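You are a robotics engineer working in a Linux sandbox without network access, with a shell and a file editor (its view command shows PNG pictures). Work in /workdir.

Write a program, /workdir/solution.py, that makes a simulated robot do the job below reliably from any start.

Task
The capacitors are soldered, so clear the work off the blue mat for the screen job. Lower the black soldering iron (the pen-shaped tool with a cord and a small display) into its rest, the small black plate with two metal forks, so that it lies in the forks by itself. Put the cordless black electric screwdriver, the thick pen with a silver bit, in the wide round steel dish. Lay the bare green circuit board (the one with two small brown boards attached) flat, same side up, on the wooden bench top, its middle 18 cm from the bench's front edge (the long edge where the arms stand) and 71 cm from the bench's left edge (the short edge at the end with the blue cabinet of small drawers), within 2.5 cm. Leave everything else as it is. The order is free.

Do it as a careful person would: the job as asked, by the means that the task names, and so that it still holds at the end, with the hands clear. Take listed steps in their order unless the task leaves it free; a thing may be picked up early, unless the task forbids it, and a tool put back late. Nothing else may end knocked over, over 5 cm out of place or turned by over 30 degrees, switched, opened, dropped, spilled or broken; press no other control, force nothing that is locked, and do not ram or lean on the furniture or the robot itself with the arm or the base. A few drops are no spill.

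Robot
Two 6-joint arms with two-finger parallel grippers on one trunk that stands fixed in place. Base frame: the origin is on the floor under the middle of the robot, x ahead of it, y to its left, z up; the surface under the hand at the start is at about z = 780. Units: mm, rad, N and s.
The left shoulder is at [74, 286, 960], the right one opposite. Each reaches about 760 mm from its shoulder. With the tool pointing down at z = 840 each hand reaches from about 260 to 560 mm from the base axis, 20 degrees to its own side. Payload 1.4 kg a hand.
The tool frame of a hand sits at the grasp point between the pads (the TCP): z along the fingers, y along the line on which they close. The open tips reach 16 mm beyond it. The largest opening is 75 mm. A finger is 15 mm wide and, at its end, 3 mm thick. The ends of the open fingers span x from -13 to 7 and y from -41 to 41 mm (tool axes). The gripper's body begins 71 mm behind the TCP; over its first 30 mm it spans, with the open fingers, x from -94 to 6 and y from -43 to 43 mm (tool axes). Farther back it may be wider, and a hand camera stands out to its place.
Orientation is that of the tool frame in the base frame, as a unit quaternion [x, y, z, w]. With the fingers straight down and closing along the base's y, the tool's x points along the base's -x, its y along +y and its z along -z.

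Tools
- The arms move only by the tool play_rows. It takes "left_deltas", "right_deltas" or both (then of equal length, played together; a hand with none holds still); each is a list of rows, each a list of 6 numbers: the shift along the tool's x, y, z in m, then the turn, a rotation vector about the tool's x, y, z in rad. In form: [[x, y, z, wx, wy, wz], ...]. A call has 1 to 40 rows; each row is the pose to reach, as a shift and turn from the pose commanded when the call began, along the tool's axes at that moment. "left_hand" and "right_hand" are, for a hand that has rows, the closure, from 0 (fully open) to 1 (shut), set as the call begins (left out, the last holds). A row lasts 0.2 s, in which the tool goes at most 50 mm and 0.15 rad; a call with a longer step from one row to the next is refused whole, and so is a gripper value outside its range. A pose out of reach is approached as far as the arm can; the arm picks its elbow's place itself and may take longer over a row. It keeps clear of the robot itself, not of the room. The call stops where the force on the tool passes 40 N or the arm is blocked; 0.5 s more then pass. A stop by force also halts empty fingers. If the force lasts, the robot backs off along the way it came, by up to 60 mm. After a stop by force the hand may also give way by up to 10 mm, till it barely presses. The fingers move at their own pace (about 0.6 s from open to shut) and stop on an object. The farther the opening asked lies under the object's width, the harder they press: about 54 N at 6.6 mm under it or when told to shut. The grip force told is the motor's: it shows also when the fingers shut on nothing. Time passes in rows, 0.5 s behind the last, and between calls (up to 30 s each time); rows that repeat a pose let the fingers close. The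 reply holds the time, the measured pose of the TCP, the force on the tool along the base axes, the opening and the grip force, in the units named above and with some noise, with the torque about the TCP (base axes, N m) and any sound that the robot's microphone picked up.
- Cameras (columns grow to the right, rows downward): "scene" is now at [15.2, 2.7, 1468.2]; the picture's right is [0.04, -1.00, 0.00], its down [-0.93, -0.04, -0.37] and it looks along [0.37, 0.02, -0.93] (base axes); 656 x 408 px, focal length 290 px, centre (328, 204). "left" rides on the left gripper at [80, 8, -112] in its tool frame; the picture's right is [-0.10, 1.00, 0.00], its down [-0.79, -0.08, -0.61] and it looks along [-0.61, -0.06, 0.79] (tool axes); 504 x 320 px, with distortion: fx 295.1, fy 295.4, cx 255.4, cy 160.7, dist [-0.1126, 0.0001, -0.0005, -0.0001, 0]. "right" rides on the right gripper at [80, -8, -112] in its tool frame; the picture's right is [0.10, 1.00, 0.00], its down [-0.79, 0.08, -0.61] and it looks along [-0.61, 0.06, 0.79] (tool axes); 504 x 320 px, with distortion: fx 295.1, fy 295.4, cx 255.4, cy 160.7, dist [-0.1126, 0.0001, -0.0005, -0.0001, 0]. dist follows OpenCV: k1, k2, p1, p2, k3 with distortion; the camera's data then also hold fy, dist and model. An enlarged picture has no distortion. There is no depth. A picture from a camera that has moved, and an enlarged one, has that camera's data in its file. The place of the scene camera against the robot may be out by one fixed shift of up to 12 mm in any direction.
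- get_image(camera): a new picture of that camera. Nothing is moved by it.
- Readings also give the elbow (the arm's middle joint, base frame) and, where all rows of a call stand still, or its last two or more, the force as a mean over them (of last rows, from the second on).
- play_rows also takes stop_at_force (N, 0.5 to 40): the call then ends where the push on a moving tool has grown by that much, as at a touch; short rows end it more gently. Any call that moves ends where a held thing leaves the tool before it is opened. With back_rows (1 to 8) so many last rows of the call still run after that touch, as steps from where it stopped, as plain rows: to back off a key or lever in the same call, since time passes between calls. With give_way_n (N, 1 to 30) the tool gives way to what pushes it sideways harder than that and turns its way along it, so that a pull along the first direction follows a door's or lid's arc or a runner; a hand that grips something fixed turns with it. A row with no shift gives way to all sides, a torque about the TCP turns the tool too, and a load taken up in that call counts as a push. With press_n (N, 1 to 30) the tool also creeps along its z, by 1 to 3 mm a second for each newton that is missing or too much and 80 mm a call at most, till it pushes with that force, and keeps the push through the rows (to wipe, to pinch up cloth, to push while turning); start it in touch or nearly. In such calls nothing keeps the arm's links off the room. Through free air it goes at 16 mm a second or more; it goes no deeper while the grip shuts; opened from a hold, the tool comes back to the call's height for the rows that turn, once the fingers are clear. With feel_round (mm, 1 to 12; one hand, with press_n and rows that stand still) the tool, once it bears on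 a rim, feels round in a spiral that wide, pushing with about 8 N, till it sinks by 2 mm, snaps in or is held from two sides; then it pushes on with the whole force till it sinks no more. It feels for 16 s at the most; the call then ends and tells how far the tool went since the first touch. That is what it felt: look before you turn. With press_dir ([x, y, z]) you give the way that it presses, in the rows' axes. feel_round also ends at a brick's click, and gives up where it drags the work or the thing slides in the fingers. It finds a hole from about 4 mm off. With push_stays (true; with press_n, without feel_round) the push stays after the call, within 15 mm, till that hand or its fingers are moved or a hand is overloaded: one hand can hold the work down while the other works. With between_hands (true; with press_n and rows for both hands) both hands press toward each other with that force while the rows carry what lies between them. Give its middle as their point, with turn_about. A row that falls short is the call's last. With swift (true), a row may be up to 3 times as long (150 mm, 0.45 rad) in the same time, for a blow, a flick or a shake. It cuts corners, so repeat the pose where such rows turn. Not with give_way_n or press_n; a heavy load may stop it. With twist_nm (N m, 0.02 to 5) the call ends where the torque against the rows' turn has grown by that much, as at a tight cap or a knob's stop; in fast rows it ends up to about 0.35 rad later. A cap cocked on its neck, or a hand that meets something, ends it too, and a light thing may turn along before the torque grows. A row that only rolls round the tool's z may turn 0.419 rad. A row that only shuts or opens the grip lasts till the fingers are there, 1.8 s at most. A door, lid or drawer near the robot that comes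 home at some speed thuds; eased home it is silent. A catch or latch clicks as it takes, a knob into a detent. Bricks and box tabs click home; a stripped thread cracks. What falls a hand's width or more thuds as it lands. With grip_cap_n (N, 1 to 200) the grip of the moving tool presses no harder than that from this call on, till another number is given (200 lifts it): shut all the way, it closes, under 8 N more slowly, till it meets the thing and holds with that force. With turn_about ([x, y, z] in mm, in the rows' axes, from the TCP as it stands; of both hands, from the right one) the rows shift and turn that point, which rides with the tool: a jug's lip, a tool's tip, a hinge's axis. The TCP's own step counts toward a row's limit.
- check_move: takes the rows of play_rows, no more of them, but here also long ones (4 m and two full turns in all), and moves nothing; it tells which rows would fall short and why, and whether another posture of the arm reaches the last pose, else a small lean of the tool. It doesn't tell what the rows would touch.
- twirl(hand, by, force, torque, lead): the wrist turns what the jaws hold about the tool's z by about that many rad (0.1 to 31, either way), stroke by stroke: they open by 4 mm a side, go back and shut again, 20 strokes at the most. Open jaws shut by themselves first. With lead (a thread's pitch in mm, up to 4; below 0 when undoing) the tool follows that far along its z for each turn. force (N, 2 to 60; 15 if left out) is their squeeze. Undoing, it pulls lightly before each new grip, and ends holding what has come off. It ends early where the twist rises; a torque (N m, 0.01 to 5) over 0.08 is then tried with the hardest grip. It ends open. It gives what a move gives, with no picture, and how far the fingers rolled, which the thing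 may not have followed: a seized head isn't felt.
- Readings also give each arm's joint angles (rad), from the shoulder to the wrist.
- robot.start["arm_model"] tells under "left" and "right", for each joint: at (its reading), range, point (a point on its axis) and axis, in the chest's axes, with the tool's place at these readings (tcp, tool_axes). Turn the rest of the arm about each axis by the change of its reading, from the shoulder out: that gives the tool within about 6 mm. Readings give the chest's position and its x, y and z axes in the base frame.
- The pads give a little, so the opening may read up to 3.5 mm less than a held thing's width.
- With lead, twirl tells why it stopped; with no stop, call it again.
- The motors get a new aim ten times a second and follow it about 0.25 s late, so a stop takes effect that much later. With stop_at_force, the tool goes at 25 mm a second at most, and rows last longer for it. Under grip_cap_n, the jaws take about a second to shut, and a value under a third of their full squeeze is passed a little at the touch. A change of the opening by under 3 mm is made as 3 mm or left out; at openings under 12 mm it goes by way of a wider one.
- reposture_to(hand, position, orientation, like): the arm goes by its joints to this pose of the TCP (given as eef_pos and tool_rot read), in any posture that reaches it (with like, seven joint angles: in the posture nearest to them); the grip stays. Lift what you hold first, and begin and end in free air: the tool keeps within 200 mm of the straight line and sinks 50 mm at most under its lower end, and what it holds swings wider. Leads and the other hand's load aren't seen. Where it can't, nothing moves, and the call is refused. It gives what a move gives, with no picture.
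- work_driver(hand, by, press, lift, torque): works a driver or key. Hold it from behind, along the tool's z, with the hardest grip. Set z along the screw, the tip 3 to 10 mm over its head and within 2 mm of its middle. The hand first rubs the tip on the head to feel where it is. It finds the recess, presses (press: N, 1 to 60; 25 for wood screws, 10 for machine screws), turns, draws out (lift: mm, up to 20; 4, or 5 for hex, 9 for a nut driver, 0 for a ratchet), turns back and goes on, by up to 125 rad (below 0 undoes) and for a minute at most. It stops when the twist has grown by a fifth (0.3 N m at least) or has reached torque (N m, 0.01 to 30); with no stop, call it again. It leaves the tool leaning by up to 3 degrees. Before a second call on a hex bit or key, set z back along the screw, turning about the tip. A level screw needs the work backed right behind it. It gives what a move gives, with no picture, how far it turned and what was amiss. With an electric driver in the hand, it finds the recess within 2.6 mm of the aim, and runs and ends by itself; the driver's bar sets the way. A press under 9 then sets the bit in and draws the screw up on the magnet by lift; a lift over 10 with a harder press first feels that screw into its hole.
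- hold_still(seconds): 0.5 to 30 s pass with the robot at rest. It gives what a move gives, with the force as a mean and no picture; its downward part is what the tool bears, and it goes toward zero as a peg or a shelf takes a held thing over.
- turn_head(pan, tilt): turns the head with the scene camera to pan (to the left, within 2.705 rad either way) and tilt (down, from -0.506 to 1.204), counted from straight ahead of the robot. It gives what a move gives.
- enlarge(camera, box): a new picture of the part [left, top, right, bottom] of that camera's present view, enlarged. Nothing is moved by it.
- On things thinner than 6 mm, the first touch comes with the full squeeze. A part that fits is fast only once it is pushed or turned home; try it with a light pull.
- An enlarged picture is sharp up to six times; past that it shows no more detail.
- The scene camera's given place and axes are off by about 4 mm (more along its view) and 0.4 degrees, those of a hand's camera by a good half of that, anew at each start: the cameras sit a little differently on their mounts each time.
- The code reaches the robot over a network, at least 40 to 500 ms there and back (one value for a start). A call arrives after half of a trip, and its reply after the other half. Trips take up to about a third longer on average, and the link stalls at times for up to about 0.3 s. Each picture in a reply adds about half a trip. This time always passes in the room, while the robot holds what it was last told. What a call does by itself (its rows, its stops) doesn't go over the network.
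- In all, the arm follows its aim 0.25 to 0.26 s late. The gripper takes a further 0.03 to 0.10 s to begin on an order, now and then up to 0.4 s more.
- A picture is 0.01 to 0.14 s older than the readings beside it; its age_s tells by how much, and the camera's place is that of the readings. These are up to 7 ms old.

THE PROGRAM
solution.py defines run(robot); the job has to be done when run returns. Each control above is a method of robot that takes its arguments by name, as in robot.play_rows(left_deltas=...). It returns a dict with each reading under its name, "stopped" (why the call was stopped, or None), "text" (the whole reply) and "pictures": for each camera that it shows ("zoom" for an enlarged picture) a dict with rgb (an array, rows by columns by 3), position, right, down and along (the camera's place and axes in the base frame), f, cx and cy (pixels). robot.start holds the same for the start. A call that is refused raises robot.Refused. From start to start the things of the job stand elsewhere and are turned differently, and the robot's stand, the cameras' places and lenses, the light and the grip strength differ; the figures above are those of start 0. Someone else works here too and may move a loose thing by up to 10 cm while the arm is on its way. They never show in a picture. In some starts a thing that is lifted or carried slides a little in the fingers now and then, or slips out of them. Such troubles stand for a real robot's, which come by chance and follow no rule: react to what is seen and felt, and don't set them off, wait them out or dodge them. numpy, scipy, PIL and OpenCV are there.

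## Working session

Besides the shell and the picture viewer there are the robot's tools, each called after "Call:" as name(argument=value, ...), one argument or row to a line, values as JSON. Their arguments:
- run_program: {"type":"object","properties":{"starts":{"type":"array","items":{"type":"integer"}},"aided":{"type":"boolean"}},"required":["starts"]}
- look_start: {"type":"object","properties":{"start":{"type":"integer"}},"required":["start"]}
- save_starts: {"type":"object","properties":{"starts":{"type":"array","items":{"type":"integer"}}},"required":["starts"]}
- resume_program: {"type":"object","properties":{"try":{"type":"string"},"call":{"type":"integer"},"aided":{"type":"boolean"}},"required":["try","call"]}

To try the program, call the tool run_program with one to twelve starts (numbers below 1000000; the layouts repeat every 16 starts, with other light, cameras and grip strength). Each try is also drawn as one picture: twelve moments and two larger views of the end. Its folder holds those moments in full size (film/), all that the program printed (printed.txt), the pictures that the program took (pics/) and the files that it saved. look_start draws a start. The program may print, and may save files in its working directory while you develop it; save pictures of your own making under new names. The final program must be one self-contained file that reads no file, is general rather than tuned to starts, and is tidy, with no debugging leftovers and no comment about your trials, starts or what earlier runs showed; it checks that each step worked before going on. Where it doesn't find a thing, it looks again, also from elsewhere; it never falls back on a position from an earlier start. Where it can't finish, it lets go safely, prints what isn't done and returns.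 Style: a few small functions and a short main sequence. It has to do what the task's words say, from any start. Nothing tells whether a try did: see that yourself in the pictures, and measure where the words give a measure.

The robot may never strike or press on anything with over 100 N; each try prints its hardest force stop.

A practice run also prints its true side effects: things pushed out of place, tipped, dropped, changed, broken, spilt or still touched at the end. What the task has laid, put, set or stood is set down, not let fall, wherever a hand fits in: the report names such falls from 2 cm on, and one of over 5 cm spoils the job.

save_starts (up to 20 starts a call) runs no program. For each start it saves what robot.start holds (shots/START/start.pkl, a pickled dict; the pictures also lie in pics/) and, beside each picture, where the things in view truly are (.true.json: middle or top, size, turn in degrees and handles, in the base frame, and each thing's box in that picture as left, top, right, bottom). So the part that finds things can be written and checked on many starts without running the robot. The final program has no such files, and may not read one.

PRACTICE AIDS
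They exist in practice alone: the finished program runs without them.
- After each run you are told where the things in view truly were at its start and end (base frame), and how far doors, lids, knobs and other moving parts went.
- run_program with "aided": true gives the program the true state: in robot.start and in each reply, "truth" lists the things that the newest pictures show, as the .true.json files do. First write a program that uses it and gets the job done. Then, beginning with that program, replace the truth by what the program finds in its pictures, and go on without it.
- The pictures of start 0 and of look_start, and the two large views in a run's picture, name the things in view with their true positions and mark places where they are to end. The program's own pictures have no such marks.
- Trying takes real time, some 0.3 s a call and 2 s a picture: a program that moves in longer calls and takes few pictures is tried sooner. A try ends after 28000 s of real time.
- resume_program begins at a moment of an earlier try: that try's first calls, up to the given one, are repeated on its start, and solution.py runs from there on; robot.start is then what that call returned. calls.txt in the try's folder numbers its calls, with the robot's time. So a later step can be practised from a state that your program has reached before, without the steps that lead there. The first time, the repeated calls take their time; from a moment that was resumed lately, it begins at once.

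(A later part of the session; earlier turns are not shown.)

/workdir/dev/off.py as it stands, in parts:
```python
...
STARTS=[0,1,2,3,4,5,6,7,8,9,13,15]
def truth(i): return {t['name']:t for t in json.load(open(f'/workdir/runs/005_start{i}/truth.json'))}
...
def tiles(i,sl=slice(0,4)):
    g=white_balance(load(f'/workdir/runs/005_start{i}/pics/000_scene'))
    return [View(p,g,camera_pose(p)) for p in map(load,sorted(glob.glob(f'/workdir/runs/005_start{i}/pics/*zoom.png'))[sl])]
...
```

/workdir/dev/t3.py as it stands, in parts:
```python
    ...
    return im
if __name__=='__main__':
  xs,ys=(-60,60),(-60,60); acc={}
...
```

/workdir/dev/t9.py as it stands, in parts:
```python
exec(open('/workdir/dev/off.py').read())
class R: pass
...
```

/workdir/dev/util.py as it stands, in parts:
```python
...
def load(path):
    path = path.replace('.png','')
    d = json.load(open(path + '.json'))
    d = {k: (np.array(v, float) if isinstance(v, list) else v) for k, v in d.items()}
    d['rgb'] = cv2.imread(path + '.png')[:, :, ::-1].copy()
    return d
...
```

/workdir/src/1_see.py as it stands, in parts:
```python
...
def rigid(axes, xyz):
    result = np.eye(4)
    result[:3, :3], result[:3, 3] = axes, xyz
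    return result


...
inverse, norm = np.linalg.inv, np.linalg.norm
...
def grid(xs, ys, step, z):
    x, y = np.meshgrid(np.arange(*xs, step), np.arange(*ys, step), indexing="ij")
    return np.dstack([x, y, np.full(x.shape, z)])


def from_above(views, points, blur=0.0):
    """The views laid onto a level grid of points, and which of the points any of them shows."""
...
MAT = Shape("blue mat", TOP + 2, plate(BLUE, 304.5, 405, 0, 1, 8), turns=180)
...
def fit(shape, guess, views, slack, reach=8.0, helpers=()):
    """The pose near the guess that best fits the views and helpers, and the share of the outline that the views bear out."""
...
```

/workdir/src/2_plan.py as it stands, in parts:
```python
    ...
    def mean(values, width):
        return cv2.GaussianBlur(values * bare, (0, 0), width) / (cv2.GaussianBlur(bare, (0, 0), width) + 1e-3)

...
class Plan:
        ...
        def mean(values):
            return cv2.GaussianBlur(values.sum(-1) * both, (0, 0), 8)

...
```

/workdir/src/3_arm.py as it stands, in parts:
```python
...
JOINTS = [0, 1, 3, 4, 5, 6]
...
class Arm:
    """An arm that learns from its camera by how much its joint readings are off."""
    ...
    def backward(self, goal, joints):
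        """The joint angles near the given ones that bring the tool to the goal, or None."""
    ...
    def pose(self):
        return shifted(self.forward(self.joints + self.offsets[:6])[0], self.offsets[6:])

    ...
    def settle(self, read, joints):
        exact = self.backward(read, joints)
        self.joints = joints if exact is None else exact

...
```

View /workdir/v/a.png

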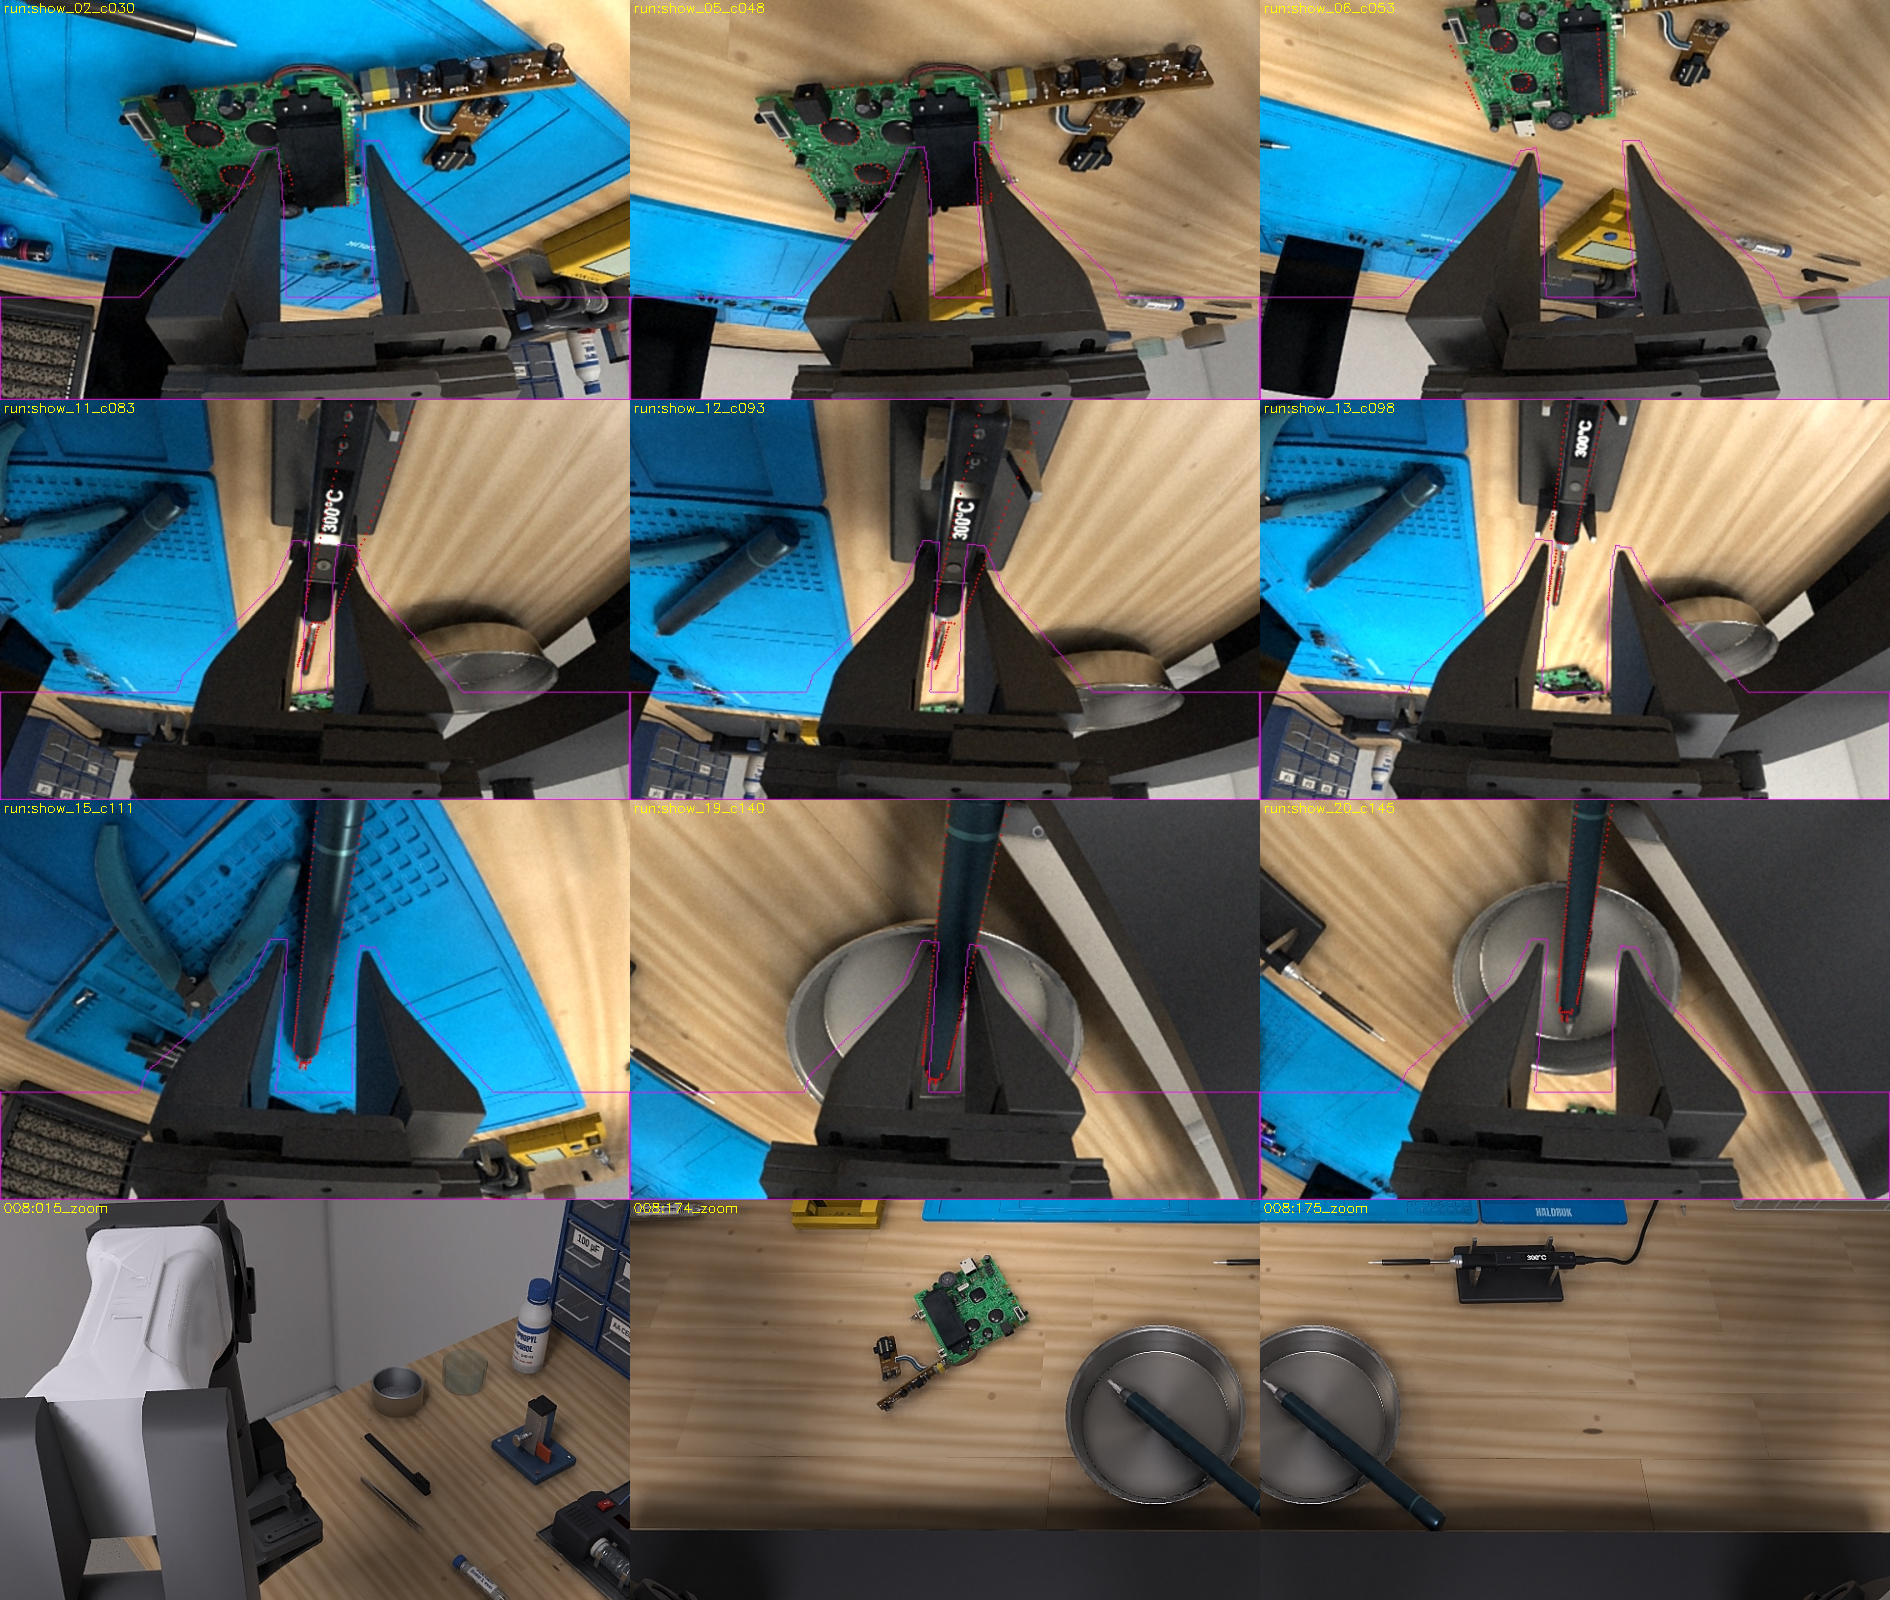

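```bash
cd /workdir && cat > dev/fric.py <<'EOF'
exec(open('/workdir/dev/off.py').read())
import re
import matplotlib; matplotlib.use('Agg'); import matplotlib.pyplot as plt
class R: pass
runs=sys.argv[1:]
fig,ax=plt.subplots(6,len(runs),figsize=(19,12),squeeze=False)
for c,run_ in enumerate(runs):
    r=R(); r.start=pickle.load(open('/workdir/shots/%d/start.pkl'%(int(re.findall(r'start(\d+)',run_)[0])%16),'rb'))
    arms={s:Arm(r,s) for s in('left','right')}; cmd={s:a.pose for s,a in arms.items()}; rows=[]
    for l in open(run_+'/raw.txt'):
        n,side,d,p,q,j,F,gap,gf,st,t=eval(l); a=arms[side]; d=np.array(d)
        cmd[side]=cmd[side]@rigid(Rotation.from_rotvec(d[3:]).as_matrix(),d[:3]*1000)
        b=a.joints; a.settle(rigid(Rotation.from_quat(q).as_matrix(),p),np.array(j)[JOINTS])
        qc=a.backward(cmd[side],a.joints)
        rows.append([n,side=='left',*(qc-a.joints),*(a.joints-b)])
    rows=np.array(rows)
    for k in range(6):
        mv=rows[:,8+k]; col=np.where(mv>0.002,'r',np.where(mv<-0.002,'b','0.6'))
        ax[k,c].plot(rows[:,0],rows[:,2+k]*1000,'-',c='0.8',lw=0.5); ax[k,c].scatter(rows[:,0],rows[:,2+k]*1000,c=col,s=np.where(abs(mv)>0.05,60,14)); ax[k,c].grid()
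plt.tight_layout(); plt.savefig('v/a.png',dpi=80)
EOF
python3 dev/fric.py runs/008_start1 2>&1 | tail -3; python3 - <<'EOF'
import cv2,numpy as np
im=cv2.imread('/workdir/runs/008_start1/pics/174_zoom.png')[:,:,::-1]
for y in range(300,360,4): print(y,im[y,100:140].mean(0).round(),im[y,300:340].mean(0).round())
EOF
```

```text
    import matplotlib; matplotlib.use('Agg'); import matplotlib.pyplot as plt
    ^^^^^^^^^^^^^^^^^
ModuleNotFoundError: No module named 'matplotlib'
300 [77. 61. 45.] [118.  97.  77.]
304 [78. 63. 49.] [110.  90.  72.]
308 [79. 65. 51.] [99. 81. 65.]
312 [73. 60. 47.] [78. 63. 49.]
316 [68. 56. 44.] [59. 47. 35.]
320 [64. 53. 41.] [53. 41. 30.]
324 [58. 47. 35.] [52. 42. 31.]
328 [55. 43. 32.] [54. 43. 33.]
332 [56. 44. 33.] [51. 41. 32.]
336 [77. 72. 68.] [40. 35. 31.]
340 [20. 20. 22.] [41. 40. 45.]
344 [21. 20. 22.] [41. 40. 45.]
348 [21. 20. 21.] [41. 41. 45.]
352 [20. 19. 21.] [41. 41. 45.]
356 [20. 20. 21.] [41. 41. 45.]
```

```bash
cd /workdir && cat > dev/fric.py <<'EOF'
exec(open('/workdir/dev/off.py').read())
import re
class R: pass
def lagrows(run_):
    r=R(); r.start=pickle.load(open('/workdir/shots/%d/start.pkl'%(int(re.findall(r'start(\d+)',run_)[0])%16),'rb'))
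    arms={s:Arm(r,s) for s in('left','right')}; cmd={s:a.pose for s,a in arms.items()}; rows=[]
    for l in open(run_+'/raw.txt'):
        n,side,d,p,q,j,F,gap,gf,st,t=eval(l); a=arms[side]; d=np.array(d)
        cmd[side]=cmd[side]@rigid(Rotation.from_rotvec(d[3:]).as_matrix(),d[:3]*1000)
        b=a.joints; a.settle(rigid(Rotation.from_quat(q).as_matrix(),p),np.array(j)[JOINTS])
        qc=a.backward(cmd[side],a.joints)
        rows.append([n,side=='left',*(qc-a.joints),*(a.joints-b)])
    return np.array(rows)
if __name__=='__main__':
    rows=lagrows(sys.argv[1]); im=np.full((6*190,1500,3),255,np.uint8)
    for k in range(6):
        y0=k*190+95
        for v in range(-20,21,10): cv2.line(im,(0,y0-v*4),(1500,y0-v*4),(200,200,200) if v else (0,0,0)); cv2.putText(im,str(v),(0,y0-v*4),0,0.35,(0,0,0))
        for r in rows:
            mv=r[8+k]; col=(0,0,255) if mv>0.002 else (255,0,0) if mv<-0.002 else (150,150,150)
            cv2.circle(im,(int(20+r[0]*1460/rows[-1,0]),int(y0-r[2+k]*4000)),6 if abs(mv)>0.05 else 3,col,-1)
    for n in range(0,int(rows[-1,0]),10): cv2.putText(im,str(n),(int(14+n*1460/rows[-1,0]),10),0,0.35,(0,0,0))
    cv2.imwrite('v/a.png',im)
EOF
python3 dev/fric.py runs/008_start1; cat > dev/t10.py <<'EOF'
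exec(open('/workdir/dev/off.py').read())
for i in STARTS:
    V=tiles(i); T=truth(i); o=np.array(T['green circuit board']['centre'])-[560,37,789]
    m,s=fit(MAT,pose([622+o[0],4+o[1],782]),V[:4],np.array([20,20,20,2,2,5]),20)
    C=pose([622+o[0],4+o[1],MAT.height])@inverse(m)
    for v in V: v.camera=C@v.camera
    g=grid((150+o[0],200+o[0]),(-300,300),1.0,780.); rgb,k=from_above(V,g); p=np.median(rgb,1)
    hue=(p[:,0]-p[:,2])/(p[:,0]+p[:,2]+10)
    print(i,'x',150+np.argmax(hue>0.07),'R',p[10:36:2,0].round(),'hue',(hue[10:36:2]*100).round())
EOF
python3 dev/t10.py
```

```text
0 x 180 R [57. 57. 57. 57. 56. 57. 57. 56. 56. 56. 62. 73. 74.] hue [-1. -1. -1. -1. -1. -1. -1. -1. -1. -1. 11. 25. 25.]
1 x 180 R [56. 56. 56. 56. 55. 55. 55. 55. 55. 55. 70. 69. 70.] hue [-2. -2. -2. -2. -2. -2. -2. -2. -2. -2. 11. 25. 25.]
2 x 181 R [56. 56. 56. 56. 55. 55. 55. 55. 55. 55. 57. 67. 70.] hue [-2. -2. -2. -2. -2. -2. -2. -2. -2. -2.  3. 23. 25.]
3 x 179 R [54. 53. 53. 53. 52. 53. 52. 53. 52. 52. 88. 65. 68.] hue [-1. -1. -1. -1. -1. -1. -1. -1. -1.  1. 14. 25. 25.]
4 x 180 R [57. 57. 57. 57. 57. 56. 56. 56. 56. 56. 58. 64. 70.] hue [-2. -2. -2. -2. -2. -2. -2. -2. -2. -2.  8. 23. 24.]
5 x 181 R [58. 58. 57. 57. 57. 56. 56. 56. 56. 56. 57. 71. 73.] hue [-1. -1. -1. -1. -1. -2. -1. -1. -1. -1.  3. 23. 25.]
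6 x 150 R [123. 123. 122. 122. 122. 121. 183. 185. 190. 208. 203. 234. 236.] hue [10. 10. 10. 10.  9. 12. 21. 24. 24. 22. 25. 23. 23.]
7 x 181 R [57. 57. 56. 56. 56. 56. 56. 56. 55. 55. 58. 68. 70.] hue [-1. -1. -1. -1. -1. -1. -1. -1. -1. -1.  7. 23. 25.]
8 x 179 R [57. 57. 57. 56. 56. 56. 56. 56. 56. 57. 71. 68. 69.] hue [-1. -1. -1. -1. -1. -1. -1. -1. -1.  2. 16. 24. 25.]
9 x 179 R [ 62.  62.  62.  62.  62.  61.  61.  61.  61.  61. 102.  73.  79.] hue [-1. -1. -1. -1. -1. -1. -1. -1. -1.  1. 14. 26. 25.]
13 x 182 R [60. 60. 60. 60. 60. 59. 59. 59. 59. 59. 59. 73. 77.] hue [-1. -1. -1. -1. -1. -1. -1. -1. -1. -1.  0. 19. 26.]
15 x 180 R [57. 56. 56. 56. 56. 56. 55. 55. 55. 55. 59. 68. 72.] hue [-1. -1. -1. -1. -1. -1. -1. -1. -1. -1.  9. 25. 25.]
```

View /workdir/v/a.png

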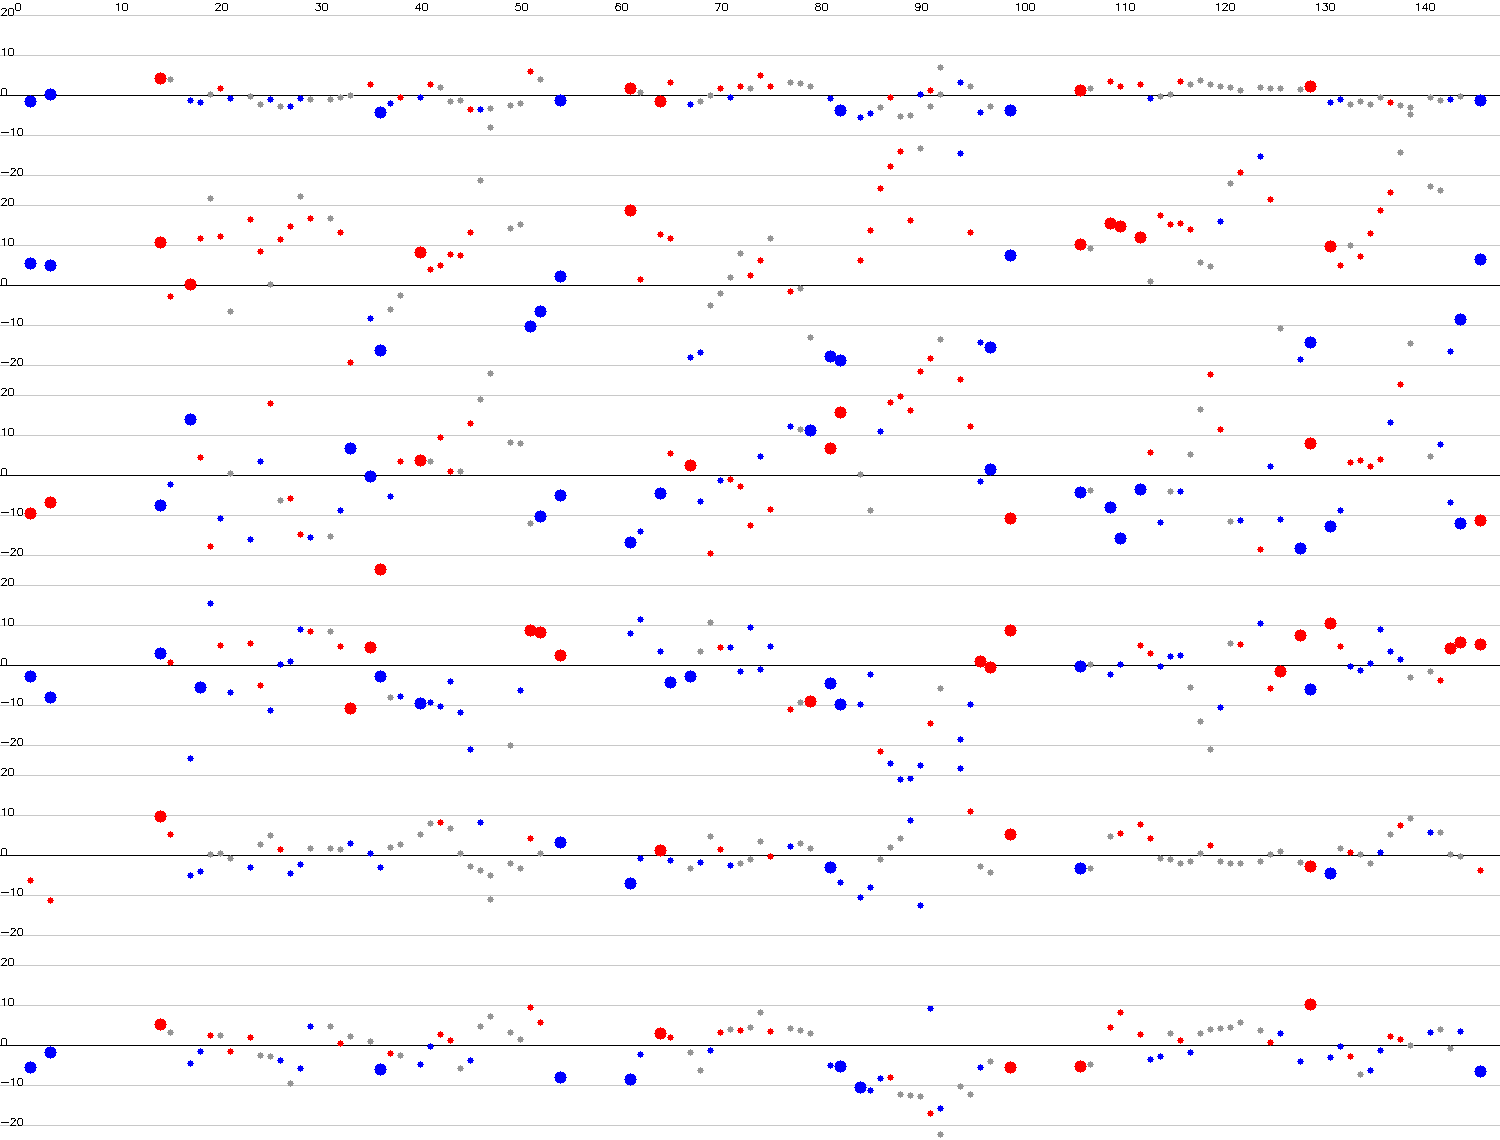

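```bash
cd /workdir && ls && wc -l src/*.py dev/*.py && cat src/1_see.py
```

```text
dev
pics
runs
shots
solution.py
src
start0
v
  294 src/1_see.py
  152 src/2_plan.py
  184 src/3_arm.py
  258 src/4_job.py
   40 dev/base.py
   37 dev/camerr.py
   22 dev/fing.py
   23 dev/fric.py
   76 dev/hook.py
   45 dev/kin.py
   36 dev/off.py
   96 dev/reg.py
   10 dev/sheet.py
    9 dev/t1.py
    9 dev/t10.py
    9 dev/t2.py
   24 dev/t3.py
   19 dev/t4.py
   21 dev/t5.py
   10 dev/t6.py
   13 dev/t7.py
   14 dev/t8.py
   15 dev/t9.py
   40 dev/util.py
 1456 total
"""Clears the blue mat: iron into its rest, screwdriver into the dish, circuit board onto the bench.

The scene camera's pictures are laid out as a plan of the bench.  Things are found by fitting their
outlines to pictures, and a hand learns where it truly is by matching its own picture to the plan.
Lengths are in mm, angles in degrees, poses are 4 x 4 matrices in the base frame.
"""
import itertools

import cv2
import numpy as np
from scipy.spatial.transform import Rotation

TOP = 780.0                        # height of the bench top
BENCH_THICKNESS = 40.0
MAT_TOP = TOP + 2.0
FROM_FRONT, FROM_LEFT = 180.0, 710.0
WOOD = np.array([195.0, 162.0, 120.0])    # pictures are balanced so that the bench has this colour


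class Trouble(Exception):
    """A step did not work; the message tells why."""


# ---------------------------------------------------------------- poses

def pose(xyz=(0, 0, 0), yaw=0.0, pitch=0.0, roll=0.0):
    return rigid(Rotation.from_euler("ZYX", [yaw, pitch, roll], degrees=True).as_matrix(), xyz)


def rigid(axes, xyz):
    result = np.eye(4)
    result[:3, :3], result[:3, 3] = axes, xyz
    return result


def place(frame, points):
    return np.asarray(points, float) @ frame[:3, :3].T + frame[:3, 3]


def shifted(frame, shift):
    return pose(shift) @ frame


def twisted(frame, twist):
    """The frame, shifted by twist[:3] and turned about its origin by twist[3:] (rad, base axes)."""
    return rigid(Rotation.from_rotvec(twist[3:]).as_matrix() @ frame[:3, :3], frame[:3, 3] + twist[:3])


def twist_to(frame, goal):
    turn = Rotation.from_matrix(goal[:3, :3] @ frame[:3, :3].T).as_rotvec()
    return np.r_[goal[:3, 3] - frame[:3, 3], turn]


def yaw_of(frame):
    return np.degrees(np.arctan2(frame[1, 0], frame[0, 0]))


def unit(vectors):
    return vectors / np.linalg.norm(vectors, axis=-1, keepdims=True)


inverse, norm = np.linalg.inv, np.linalg.norm


# ---------------------------------------------------------------- pictures

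def camera_pose(picture):
    axes = np.array([picture["right"], picture["down"], picture["along"]]).T
    return rigid(Rotation.from_matrix(axes).as_matrix(), picture["position"])


def white_balance(picture):
    """The gains that give the bench its usual colour in this camera."""
    rgb = cv2.GaussianBlur(picture["rgb"], (0, 0), 2).reshape(-1, 3).astype(float)
    r, g, b = rgb.T
    return WOOD / np.median(rgb[(r - b > 0.17 * r) & (r - b < 0.6 * r) & (r > 0.97 * g) & (r > 70)], axis=0)


class View:
    """A picture with the pose of its camera; `hidden` marks the pixels that the hand covers."""

    def __init__(self, picture, gains, camera):
        self.rgb = (picture["rgb"] * gains).astype(np.float32)
        self.hidden = np.zeros(self.rgb.shape[:2], np.uint8)
        self.camera = camera
        self.focal = np.array([picture["f"], picture.get("fy", picture["f"])])
        self.centre = np.array([picture["cx"], picture["cy"]]) - 0.5
        self.bend = picture["dist"][0] if "dist" in picture else 0.0

    def pixels(self, points):
        local = place(inverse(self.camera), points)
        flat = local[..., :2] / np.maximum(local[..., 2:], 1e-3)
        square = np.minimum((flat ** 2).sum(-1, keepdims=True), 2.5)
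        return flat * (1 + self.bend * square) * self.focal + self.centre

    def colours(self, pixels, blur=0.0):
        """The colours at a grid of pixels, and which of these are in view."""
        at = pixels.clip(-9, 9999).astype(np.float32)
        rgb = cv2.GaussianBlur(self.rgb, (0, 0), blur) if blur else self.rgb
        seen = cv2.remap(self.hidden, at, None, cv2.INTER_NEAREST, borderValue=1) == 0
        return cv2.remap(rgb, at, None, cv2.INTER_LINEAR, borderMode=cv2.BORDER_REPLICATE), seen


def grid(xs, ys, step, z):
    x, y = np.meshgrid(np.arange(*xs, step), np.arange(*ys, step), indexing="ij")
    return np.dstack([x, y, np.full(x.shape, z)])


def from_above(views, points, blur=0.0):
    """The views laid onto a level grid of points, and which of the points any of them shows."""
    plan, known = np.zeros(points.shape, np.float32), np.zeros(points.shape[:2], bool)
    for view in views:
        rgb, seen = view.colours(view.pixels(points), blur)
        plan[seen] = rgb[seen]
        known |= seen
    return plan, known


DARK, GREY, TOOL, BLUE, GREEN = range(5)


def cues(rgb):
    """How dark, colourless, both of these, blue and green each colour is; a clear edge is a step of one."""
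    r, g, b = np.moveaxis(rgb, -1, 0)
    hue = (b - r) / (b + r + 10)
    dark = np.clip((170 - rgb.max(-1)) / 120, 0, 1)
    grey = np.clip(np.minimum((0.85 - hue) / 0.7, (hue + 0.23) / 0.2), 0, 1)
    green = np.clip((g - np.maximum(r, b)) / (0.4 * g + 10), -0.5, 0.5)
    return np.stack([dark, grey, 0.6 * (dark + grey), np.clip((b - r) / 170, 0, 1), green], -1)


def is_wood(rgb):
    r, g, b = np.moveaxis(rgb, -1, 0)
    return (r - b > 0.17 * r) & (r - b < 0.62 * r) & (r > g) & (r > 45)


def is_mat(rgb):
    r, g, b = np.moveaxis(rgb, -1, 0)
    return (b - r > 0.5 * b) & (b > 75) & (b > g)


# ---------------------------------------------------------------- outlines of things

def edge(cue, *corners, radius=0.0, rise=0.0, spacing=3.0):
    """Probes along a line whose outside lies to the right, seen from above.

    The outline shows `radius` beside the line of a round piece, and `rise` above or below the
    line of an upright face, at its top from behind and at its foot from the front.
    """
    probes = []
    for start, end in zip(np.array(corners[:-1], float), np.array(corners[1:], float)):
        count = max(2, int(norm(end - start) / spacing))
        probes += [[*(start + (end - start) * (i + 0.5) / count), *unit(end - start), radius, rise, cue]
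                   for i in range(count)]
    return probes


def rod(cue, start, end, radius):
    return edge(cue, (start, 0, 0), (end, 0, 0), (start, 0, 0), radius=radius)


def rod_end(cue, x, radius, facing):
    return edge(cue, (x, -facing * radius / 2, 0), (x, facing * radius / 2, 0), rise=0.9 * radius, spacing=1.2)


def plate(cue, length, width, z, rise, spacing):
    corners = [(-length / 2, -width / 2, z), (length / 2, -width / 2, z), (length / 2, width / 2, z), (-length / 2, width / 2, z)]
    return [edge(cue, corners[i - 1], corners[i], rise=rise, spacing=spacing) for i in range(4)]


def disc(cue, centre, radius, sides):
    angles = np.linspace(0, 2 * np.pi, sides + 1)
    return edge(cue, *(centre + radius * np.c_[np.cos(angles), np.sin(angles), 0 * angles]))


class Shape:
    """A thing's outline in parts, each of which has to show; `height` is that of its origin at rest."""

    def __init__(self, name, height, parts, turns=360):
        self.name, self.height, self.turns = name, height, turns
        probes = np.vstack(parts)
        self.points, self.tangent, self.radius, self.rise = probes[:, :3], probes[:, 3:6], probes[:, 6:7], probes[:, 7]
        self.outward = np.cross(self.tangent, [0, 0, 1])
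        self.cue = probes[:, 8].astype(int)
        self.parts = np.split(np.arange(len(probes)), np.cumsum([len(part) for part in parts])[:-1])

    def outline(self, frame, view):
        """The points at which the view should show the probes."""
        sight = self.points - place(inverse(frame), view.camera[:3, 3])
        points = self.points + self.radius * unit(np.cross(sight, self.tangent))
        points[:, 2] += self.rise * np.sign((self.outward * sight).sum(1))
        return place(frame, points)


IRON = Shape("soldering iron", TOP + 9, [
    rod(GREY, -93, -50, 2.7) + rod(GREY, -48, -32, 2.1),
    rod(TOOL, -17, 35, 7.4) + rod_end(DARK, -19, 7, -1),
    rod(TOOL, 35, 87, 7.7)])
SCREWDRIVER = Shape("screwdriver", TOP + 9.5, [
    rod(GREY, -102, -92, 2) + rod(GREY, -90, -81, 4.7) + rod_end(DARK, -78.5, 7, -1),
    rod(TOOL, -76, -22, 7.8), rod(TOOL, -22, 34, 7.8),
    rod(TOOL, 34, 88, 7.8) + rod_end(TOOL, 90, 7, 1)])
BOARD = Shape("circuit board", TOP + 7, [
    edge(GREEN, (-20, 42.3, 0), (-33.4, 42.3, 0), (-33.4, 32, 0)) + edge(GREEN, (-33.4, 10, 0), (-33.4, -15, 0))
    + edge(GREEN, (-3, -40, 0), (20, -40, 0)) + edge(GREEN, (47, -19, 0), (47, -9, 0)) + edge(GREEN, (47, 6, 0), (47, 30, 0)),
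    edge(DARK, (-28.3, 29, 3.5), (-28.3, -24, 3.5), rise=3.5) + edge(DARK, (-5.5, -6, 3.5), (-5.5, 10, 3.5), rise=3.5),
    disc(DARK, (18.5, 9.5, 0.3), 7.6, 8) + disc(DARK, (23, -19, 0.3), 7.4, 8)])
REST = Shape("iron's rest", TOP, plate(TOOL, 99, 59, 3.5, 2, 4), turns=180)
DISH = Shape("steel dish", TOP, [disc(GREY, (0, 0, 42), 74.5, 45)], turns=1)
MAT = Shape("blue mat", TOP + 2, plate(BLUE, 304.5, 405, 0, 1, 8), turns=180)
FINGERS = Shape("fingers", 0, [
    edge(DARK, (60, -45, 6), (46, -13, 6), (44, -5, 6), (41.2, 15, 6), (37.5, 15.8, 6), (37.5, 15.5, -4), (37.5, 5.7, -14.7), (37.5, -11, -27), spacing=2),
    edge(DARK, (-37.5, -11, -27), (-37.5, 5.7, -14.7), (-37.5, 15.5, -4), (-37.5, 15.8, 6), (-41.2, 15, 6), (-44, -5, 6), (-46, -13, 6), (-60, -45, 6), spacing=2)])
FINGERS_IN_TOOL = rigid([[0, 0, 1], [1, 0, 0], [0, 1, 0]], (0, 0, 0))

LEVEL = np.array([20, 20, 0.01, 0.01, 0.01, 10])     # slack of a fit: x, y, z, then turns about them
RAISED = np.array([20, 20, 15, 0.01, 10, 10])
FREE = np.array([20, 20, 15, 10, 10, 10])


def find_edges(shape, frame, view, reach):
    """For each probe the best step within reach: its pixel, normal in mm per pixel, strength and visibility."""
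    points = shape.outline(frame, view)
    at = view.pixels(points)
    normal = unit((view.pixels(points + shape.tangent @ frame[:3, :3].T) - at)[:, ::-1] * [-1, 1] + 1e-9)
    scale = view.focal[0] / place(inverse(view.camera), points)[:, 2:].clip(10)
    steps = np.arange(-reach - 2, reach + 2.01, 0.25)
    line = at[:, None] + steps[:, None] * (normal * scale)[:, None]
    rgb, seen = view.colours(line)
    rows = np.arange(len(points))
    kernel = np.sin(np.linspace(-np.pi, np.pi, 17))
    windows = np.lib.stride_tricks.sliding_window_view
    drop = windows(cues(rgb)[rows, :, shape.cue], 17, axis=1) @ (-2 * kernel / np.abs(kernel).sum())
    drop *= windows(seen, 17, axis=1).all(-1)
    best = (drop * (1 - 0.3 * (steps[8:-8] / reach) ** 2)).argmax(1)
    return line[rows, best + 8], normal / scale, drop[rows, best], seen[:, np.abs(steps) < 3].all(1)


def fit(shape, guess, views, slack, reach=8.0, helpers=()):
    """The pose near the guess that best fits the views and helpers, and the share of the outline that the views bear out."""
    def posed(change):
        return guess @ twisted(np.eye(4), np.r_[change[:3], np.radians(change[3:])])

    def misses(change):
        return np.array([((view.pixels(shape.outline(posed(change), view)) - at) * normal).sum(1)
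                         for view, at, normal in zip([*views, *helpers], pixels, normals)])

    change = np.zeros(6)
    for span in (reach, reach / 2 + 1, 2.5):
        found = [find_edges(shape, posed(change), view, span) for view in [*views, *helpers]]
        pixels, normals, drops, seen = map(np.array, zip(*found))
        for _ in range(4):
            miss = misses(change).ravel()
            effect = np.array([(misses(change + nudge).ravel() - miss) / 0.01 for nudge in 0.01 * np.eye(6)])
            weighted = effect * (seen * np.clip(drops / 0.4 - 0.25, 0, 1)).ravel() / (1 + (4 * miss / span) ** 2)
            change -= np.linalg.solve(weighted @ effect.T + np.diag(slack ** -2.0), weighted @ miss + change / slack ** 2)
    good = (seen & (drops > 0.18) & (np.abs(misses(change)) < 1.6))[:len(views)].any(0)
    seen = seen[:len(views)].any(0)
    shares = [good[part].sum() / seen[part].sum() for part in shape.parts if seen[part].mean() > 0.3]
    return posed(change), (min(shares) + np.mean(shares)) / 2 if shares and seen.mean() > 0.3 else 0.0


def best_fit(shape, guesses, *args, **options):
    return max((fit(shape, guess, *args, **options) for guess in guesses), key=lambda found: found[1])


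def candidates(shape, views, xs=(150, 850), ys=(-480, 480), step=2.0, count=4):
    """The level poses at which the shape's outline shows most strongly."""
    points = grid(xs, ys, step, shape.height + shape.points[:, 2].mean())
    plan, known = from_above(views, points, 1.0)
    used = np.unique(shape.cue)
    maps = np.atleast_3d(cv2.GaussianBlur(cues(plan)[..., used] * known[..., None], (0, 0), 0.7))
    half = int(norm(shape.points[:, :2], axis=1).max() / step) + 8
    padded = cv2.copyMakeBorder(maps, *[half] * 4, cv2.BORDER_REPLICATE)
    best, best_yaw = np.full(known.shape, -np.inf), np.zeros(known.shape)
    for yaw in range(0, shape.turns, 3):
        stencil = np.zeros((2 * half + 1, 2 * half + 1, len(used)), np.float32)
        for out, sign in ((shape.radius - 2.5, 1), (shape.radius + 3, -1)):
            cells = np.round(place(pose(yaw=yaw), shape.points + shape.outward * out) / step).astype(int) + half
            np.add.at(stencil, (cells[:, 0], cells[:, 1], np.searchsorted(used, shape.cue)), sign)
        score = cv2.matchTemplate(padded, stencil, cv2.TM_CCORR)
        best_yaw[score > best] = yaw
        best = np.maximum(best, score)
    peaks = np.argwhere((best == cv2.dilate(best, np.ones((9, 9)))) & known)
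    peaks = sorted(map(tuple, peaks), key=lambda peak: -best[peak])[:count]
    return [pose([*points[peak][:2], shape.height], best_yaw[peak]) for peak in peaks]


def search(shape, views, slack=LEVEL, **where):
    """The best fit of the shape anywhere in the views, and the share of its outline that shows."""
    guesses = candidates(shape, views, **where)
    if shape is SCREWDRIVER:
        guesses += [guess @ pose((6, 0, 0), 180) for guess in guesses]
    return best_fit(shape, guesses, views, slack)
```

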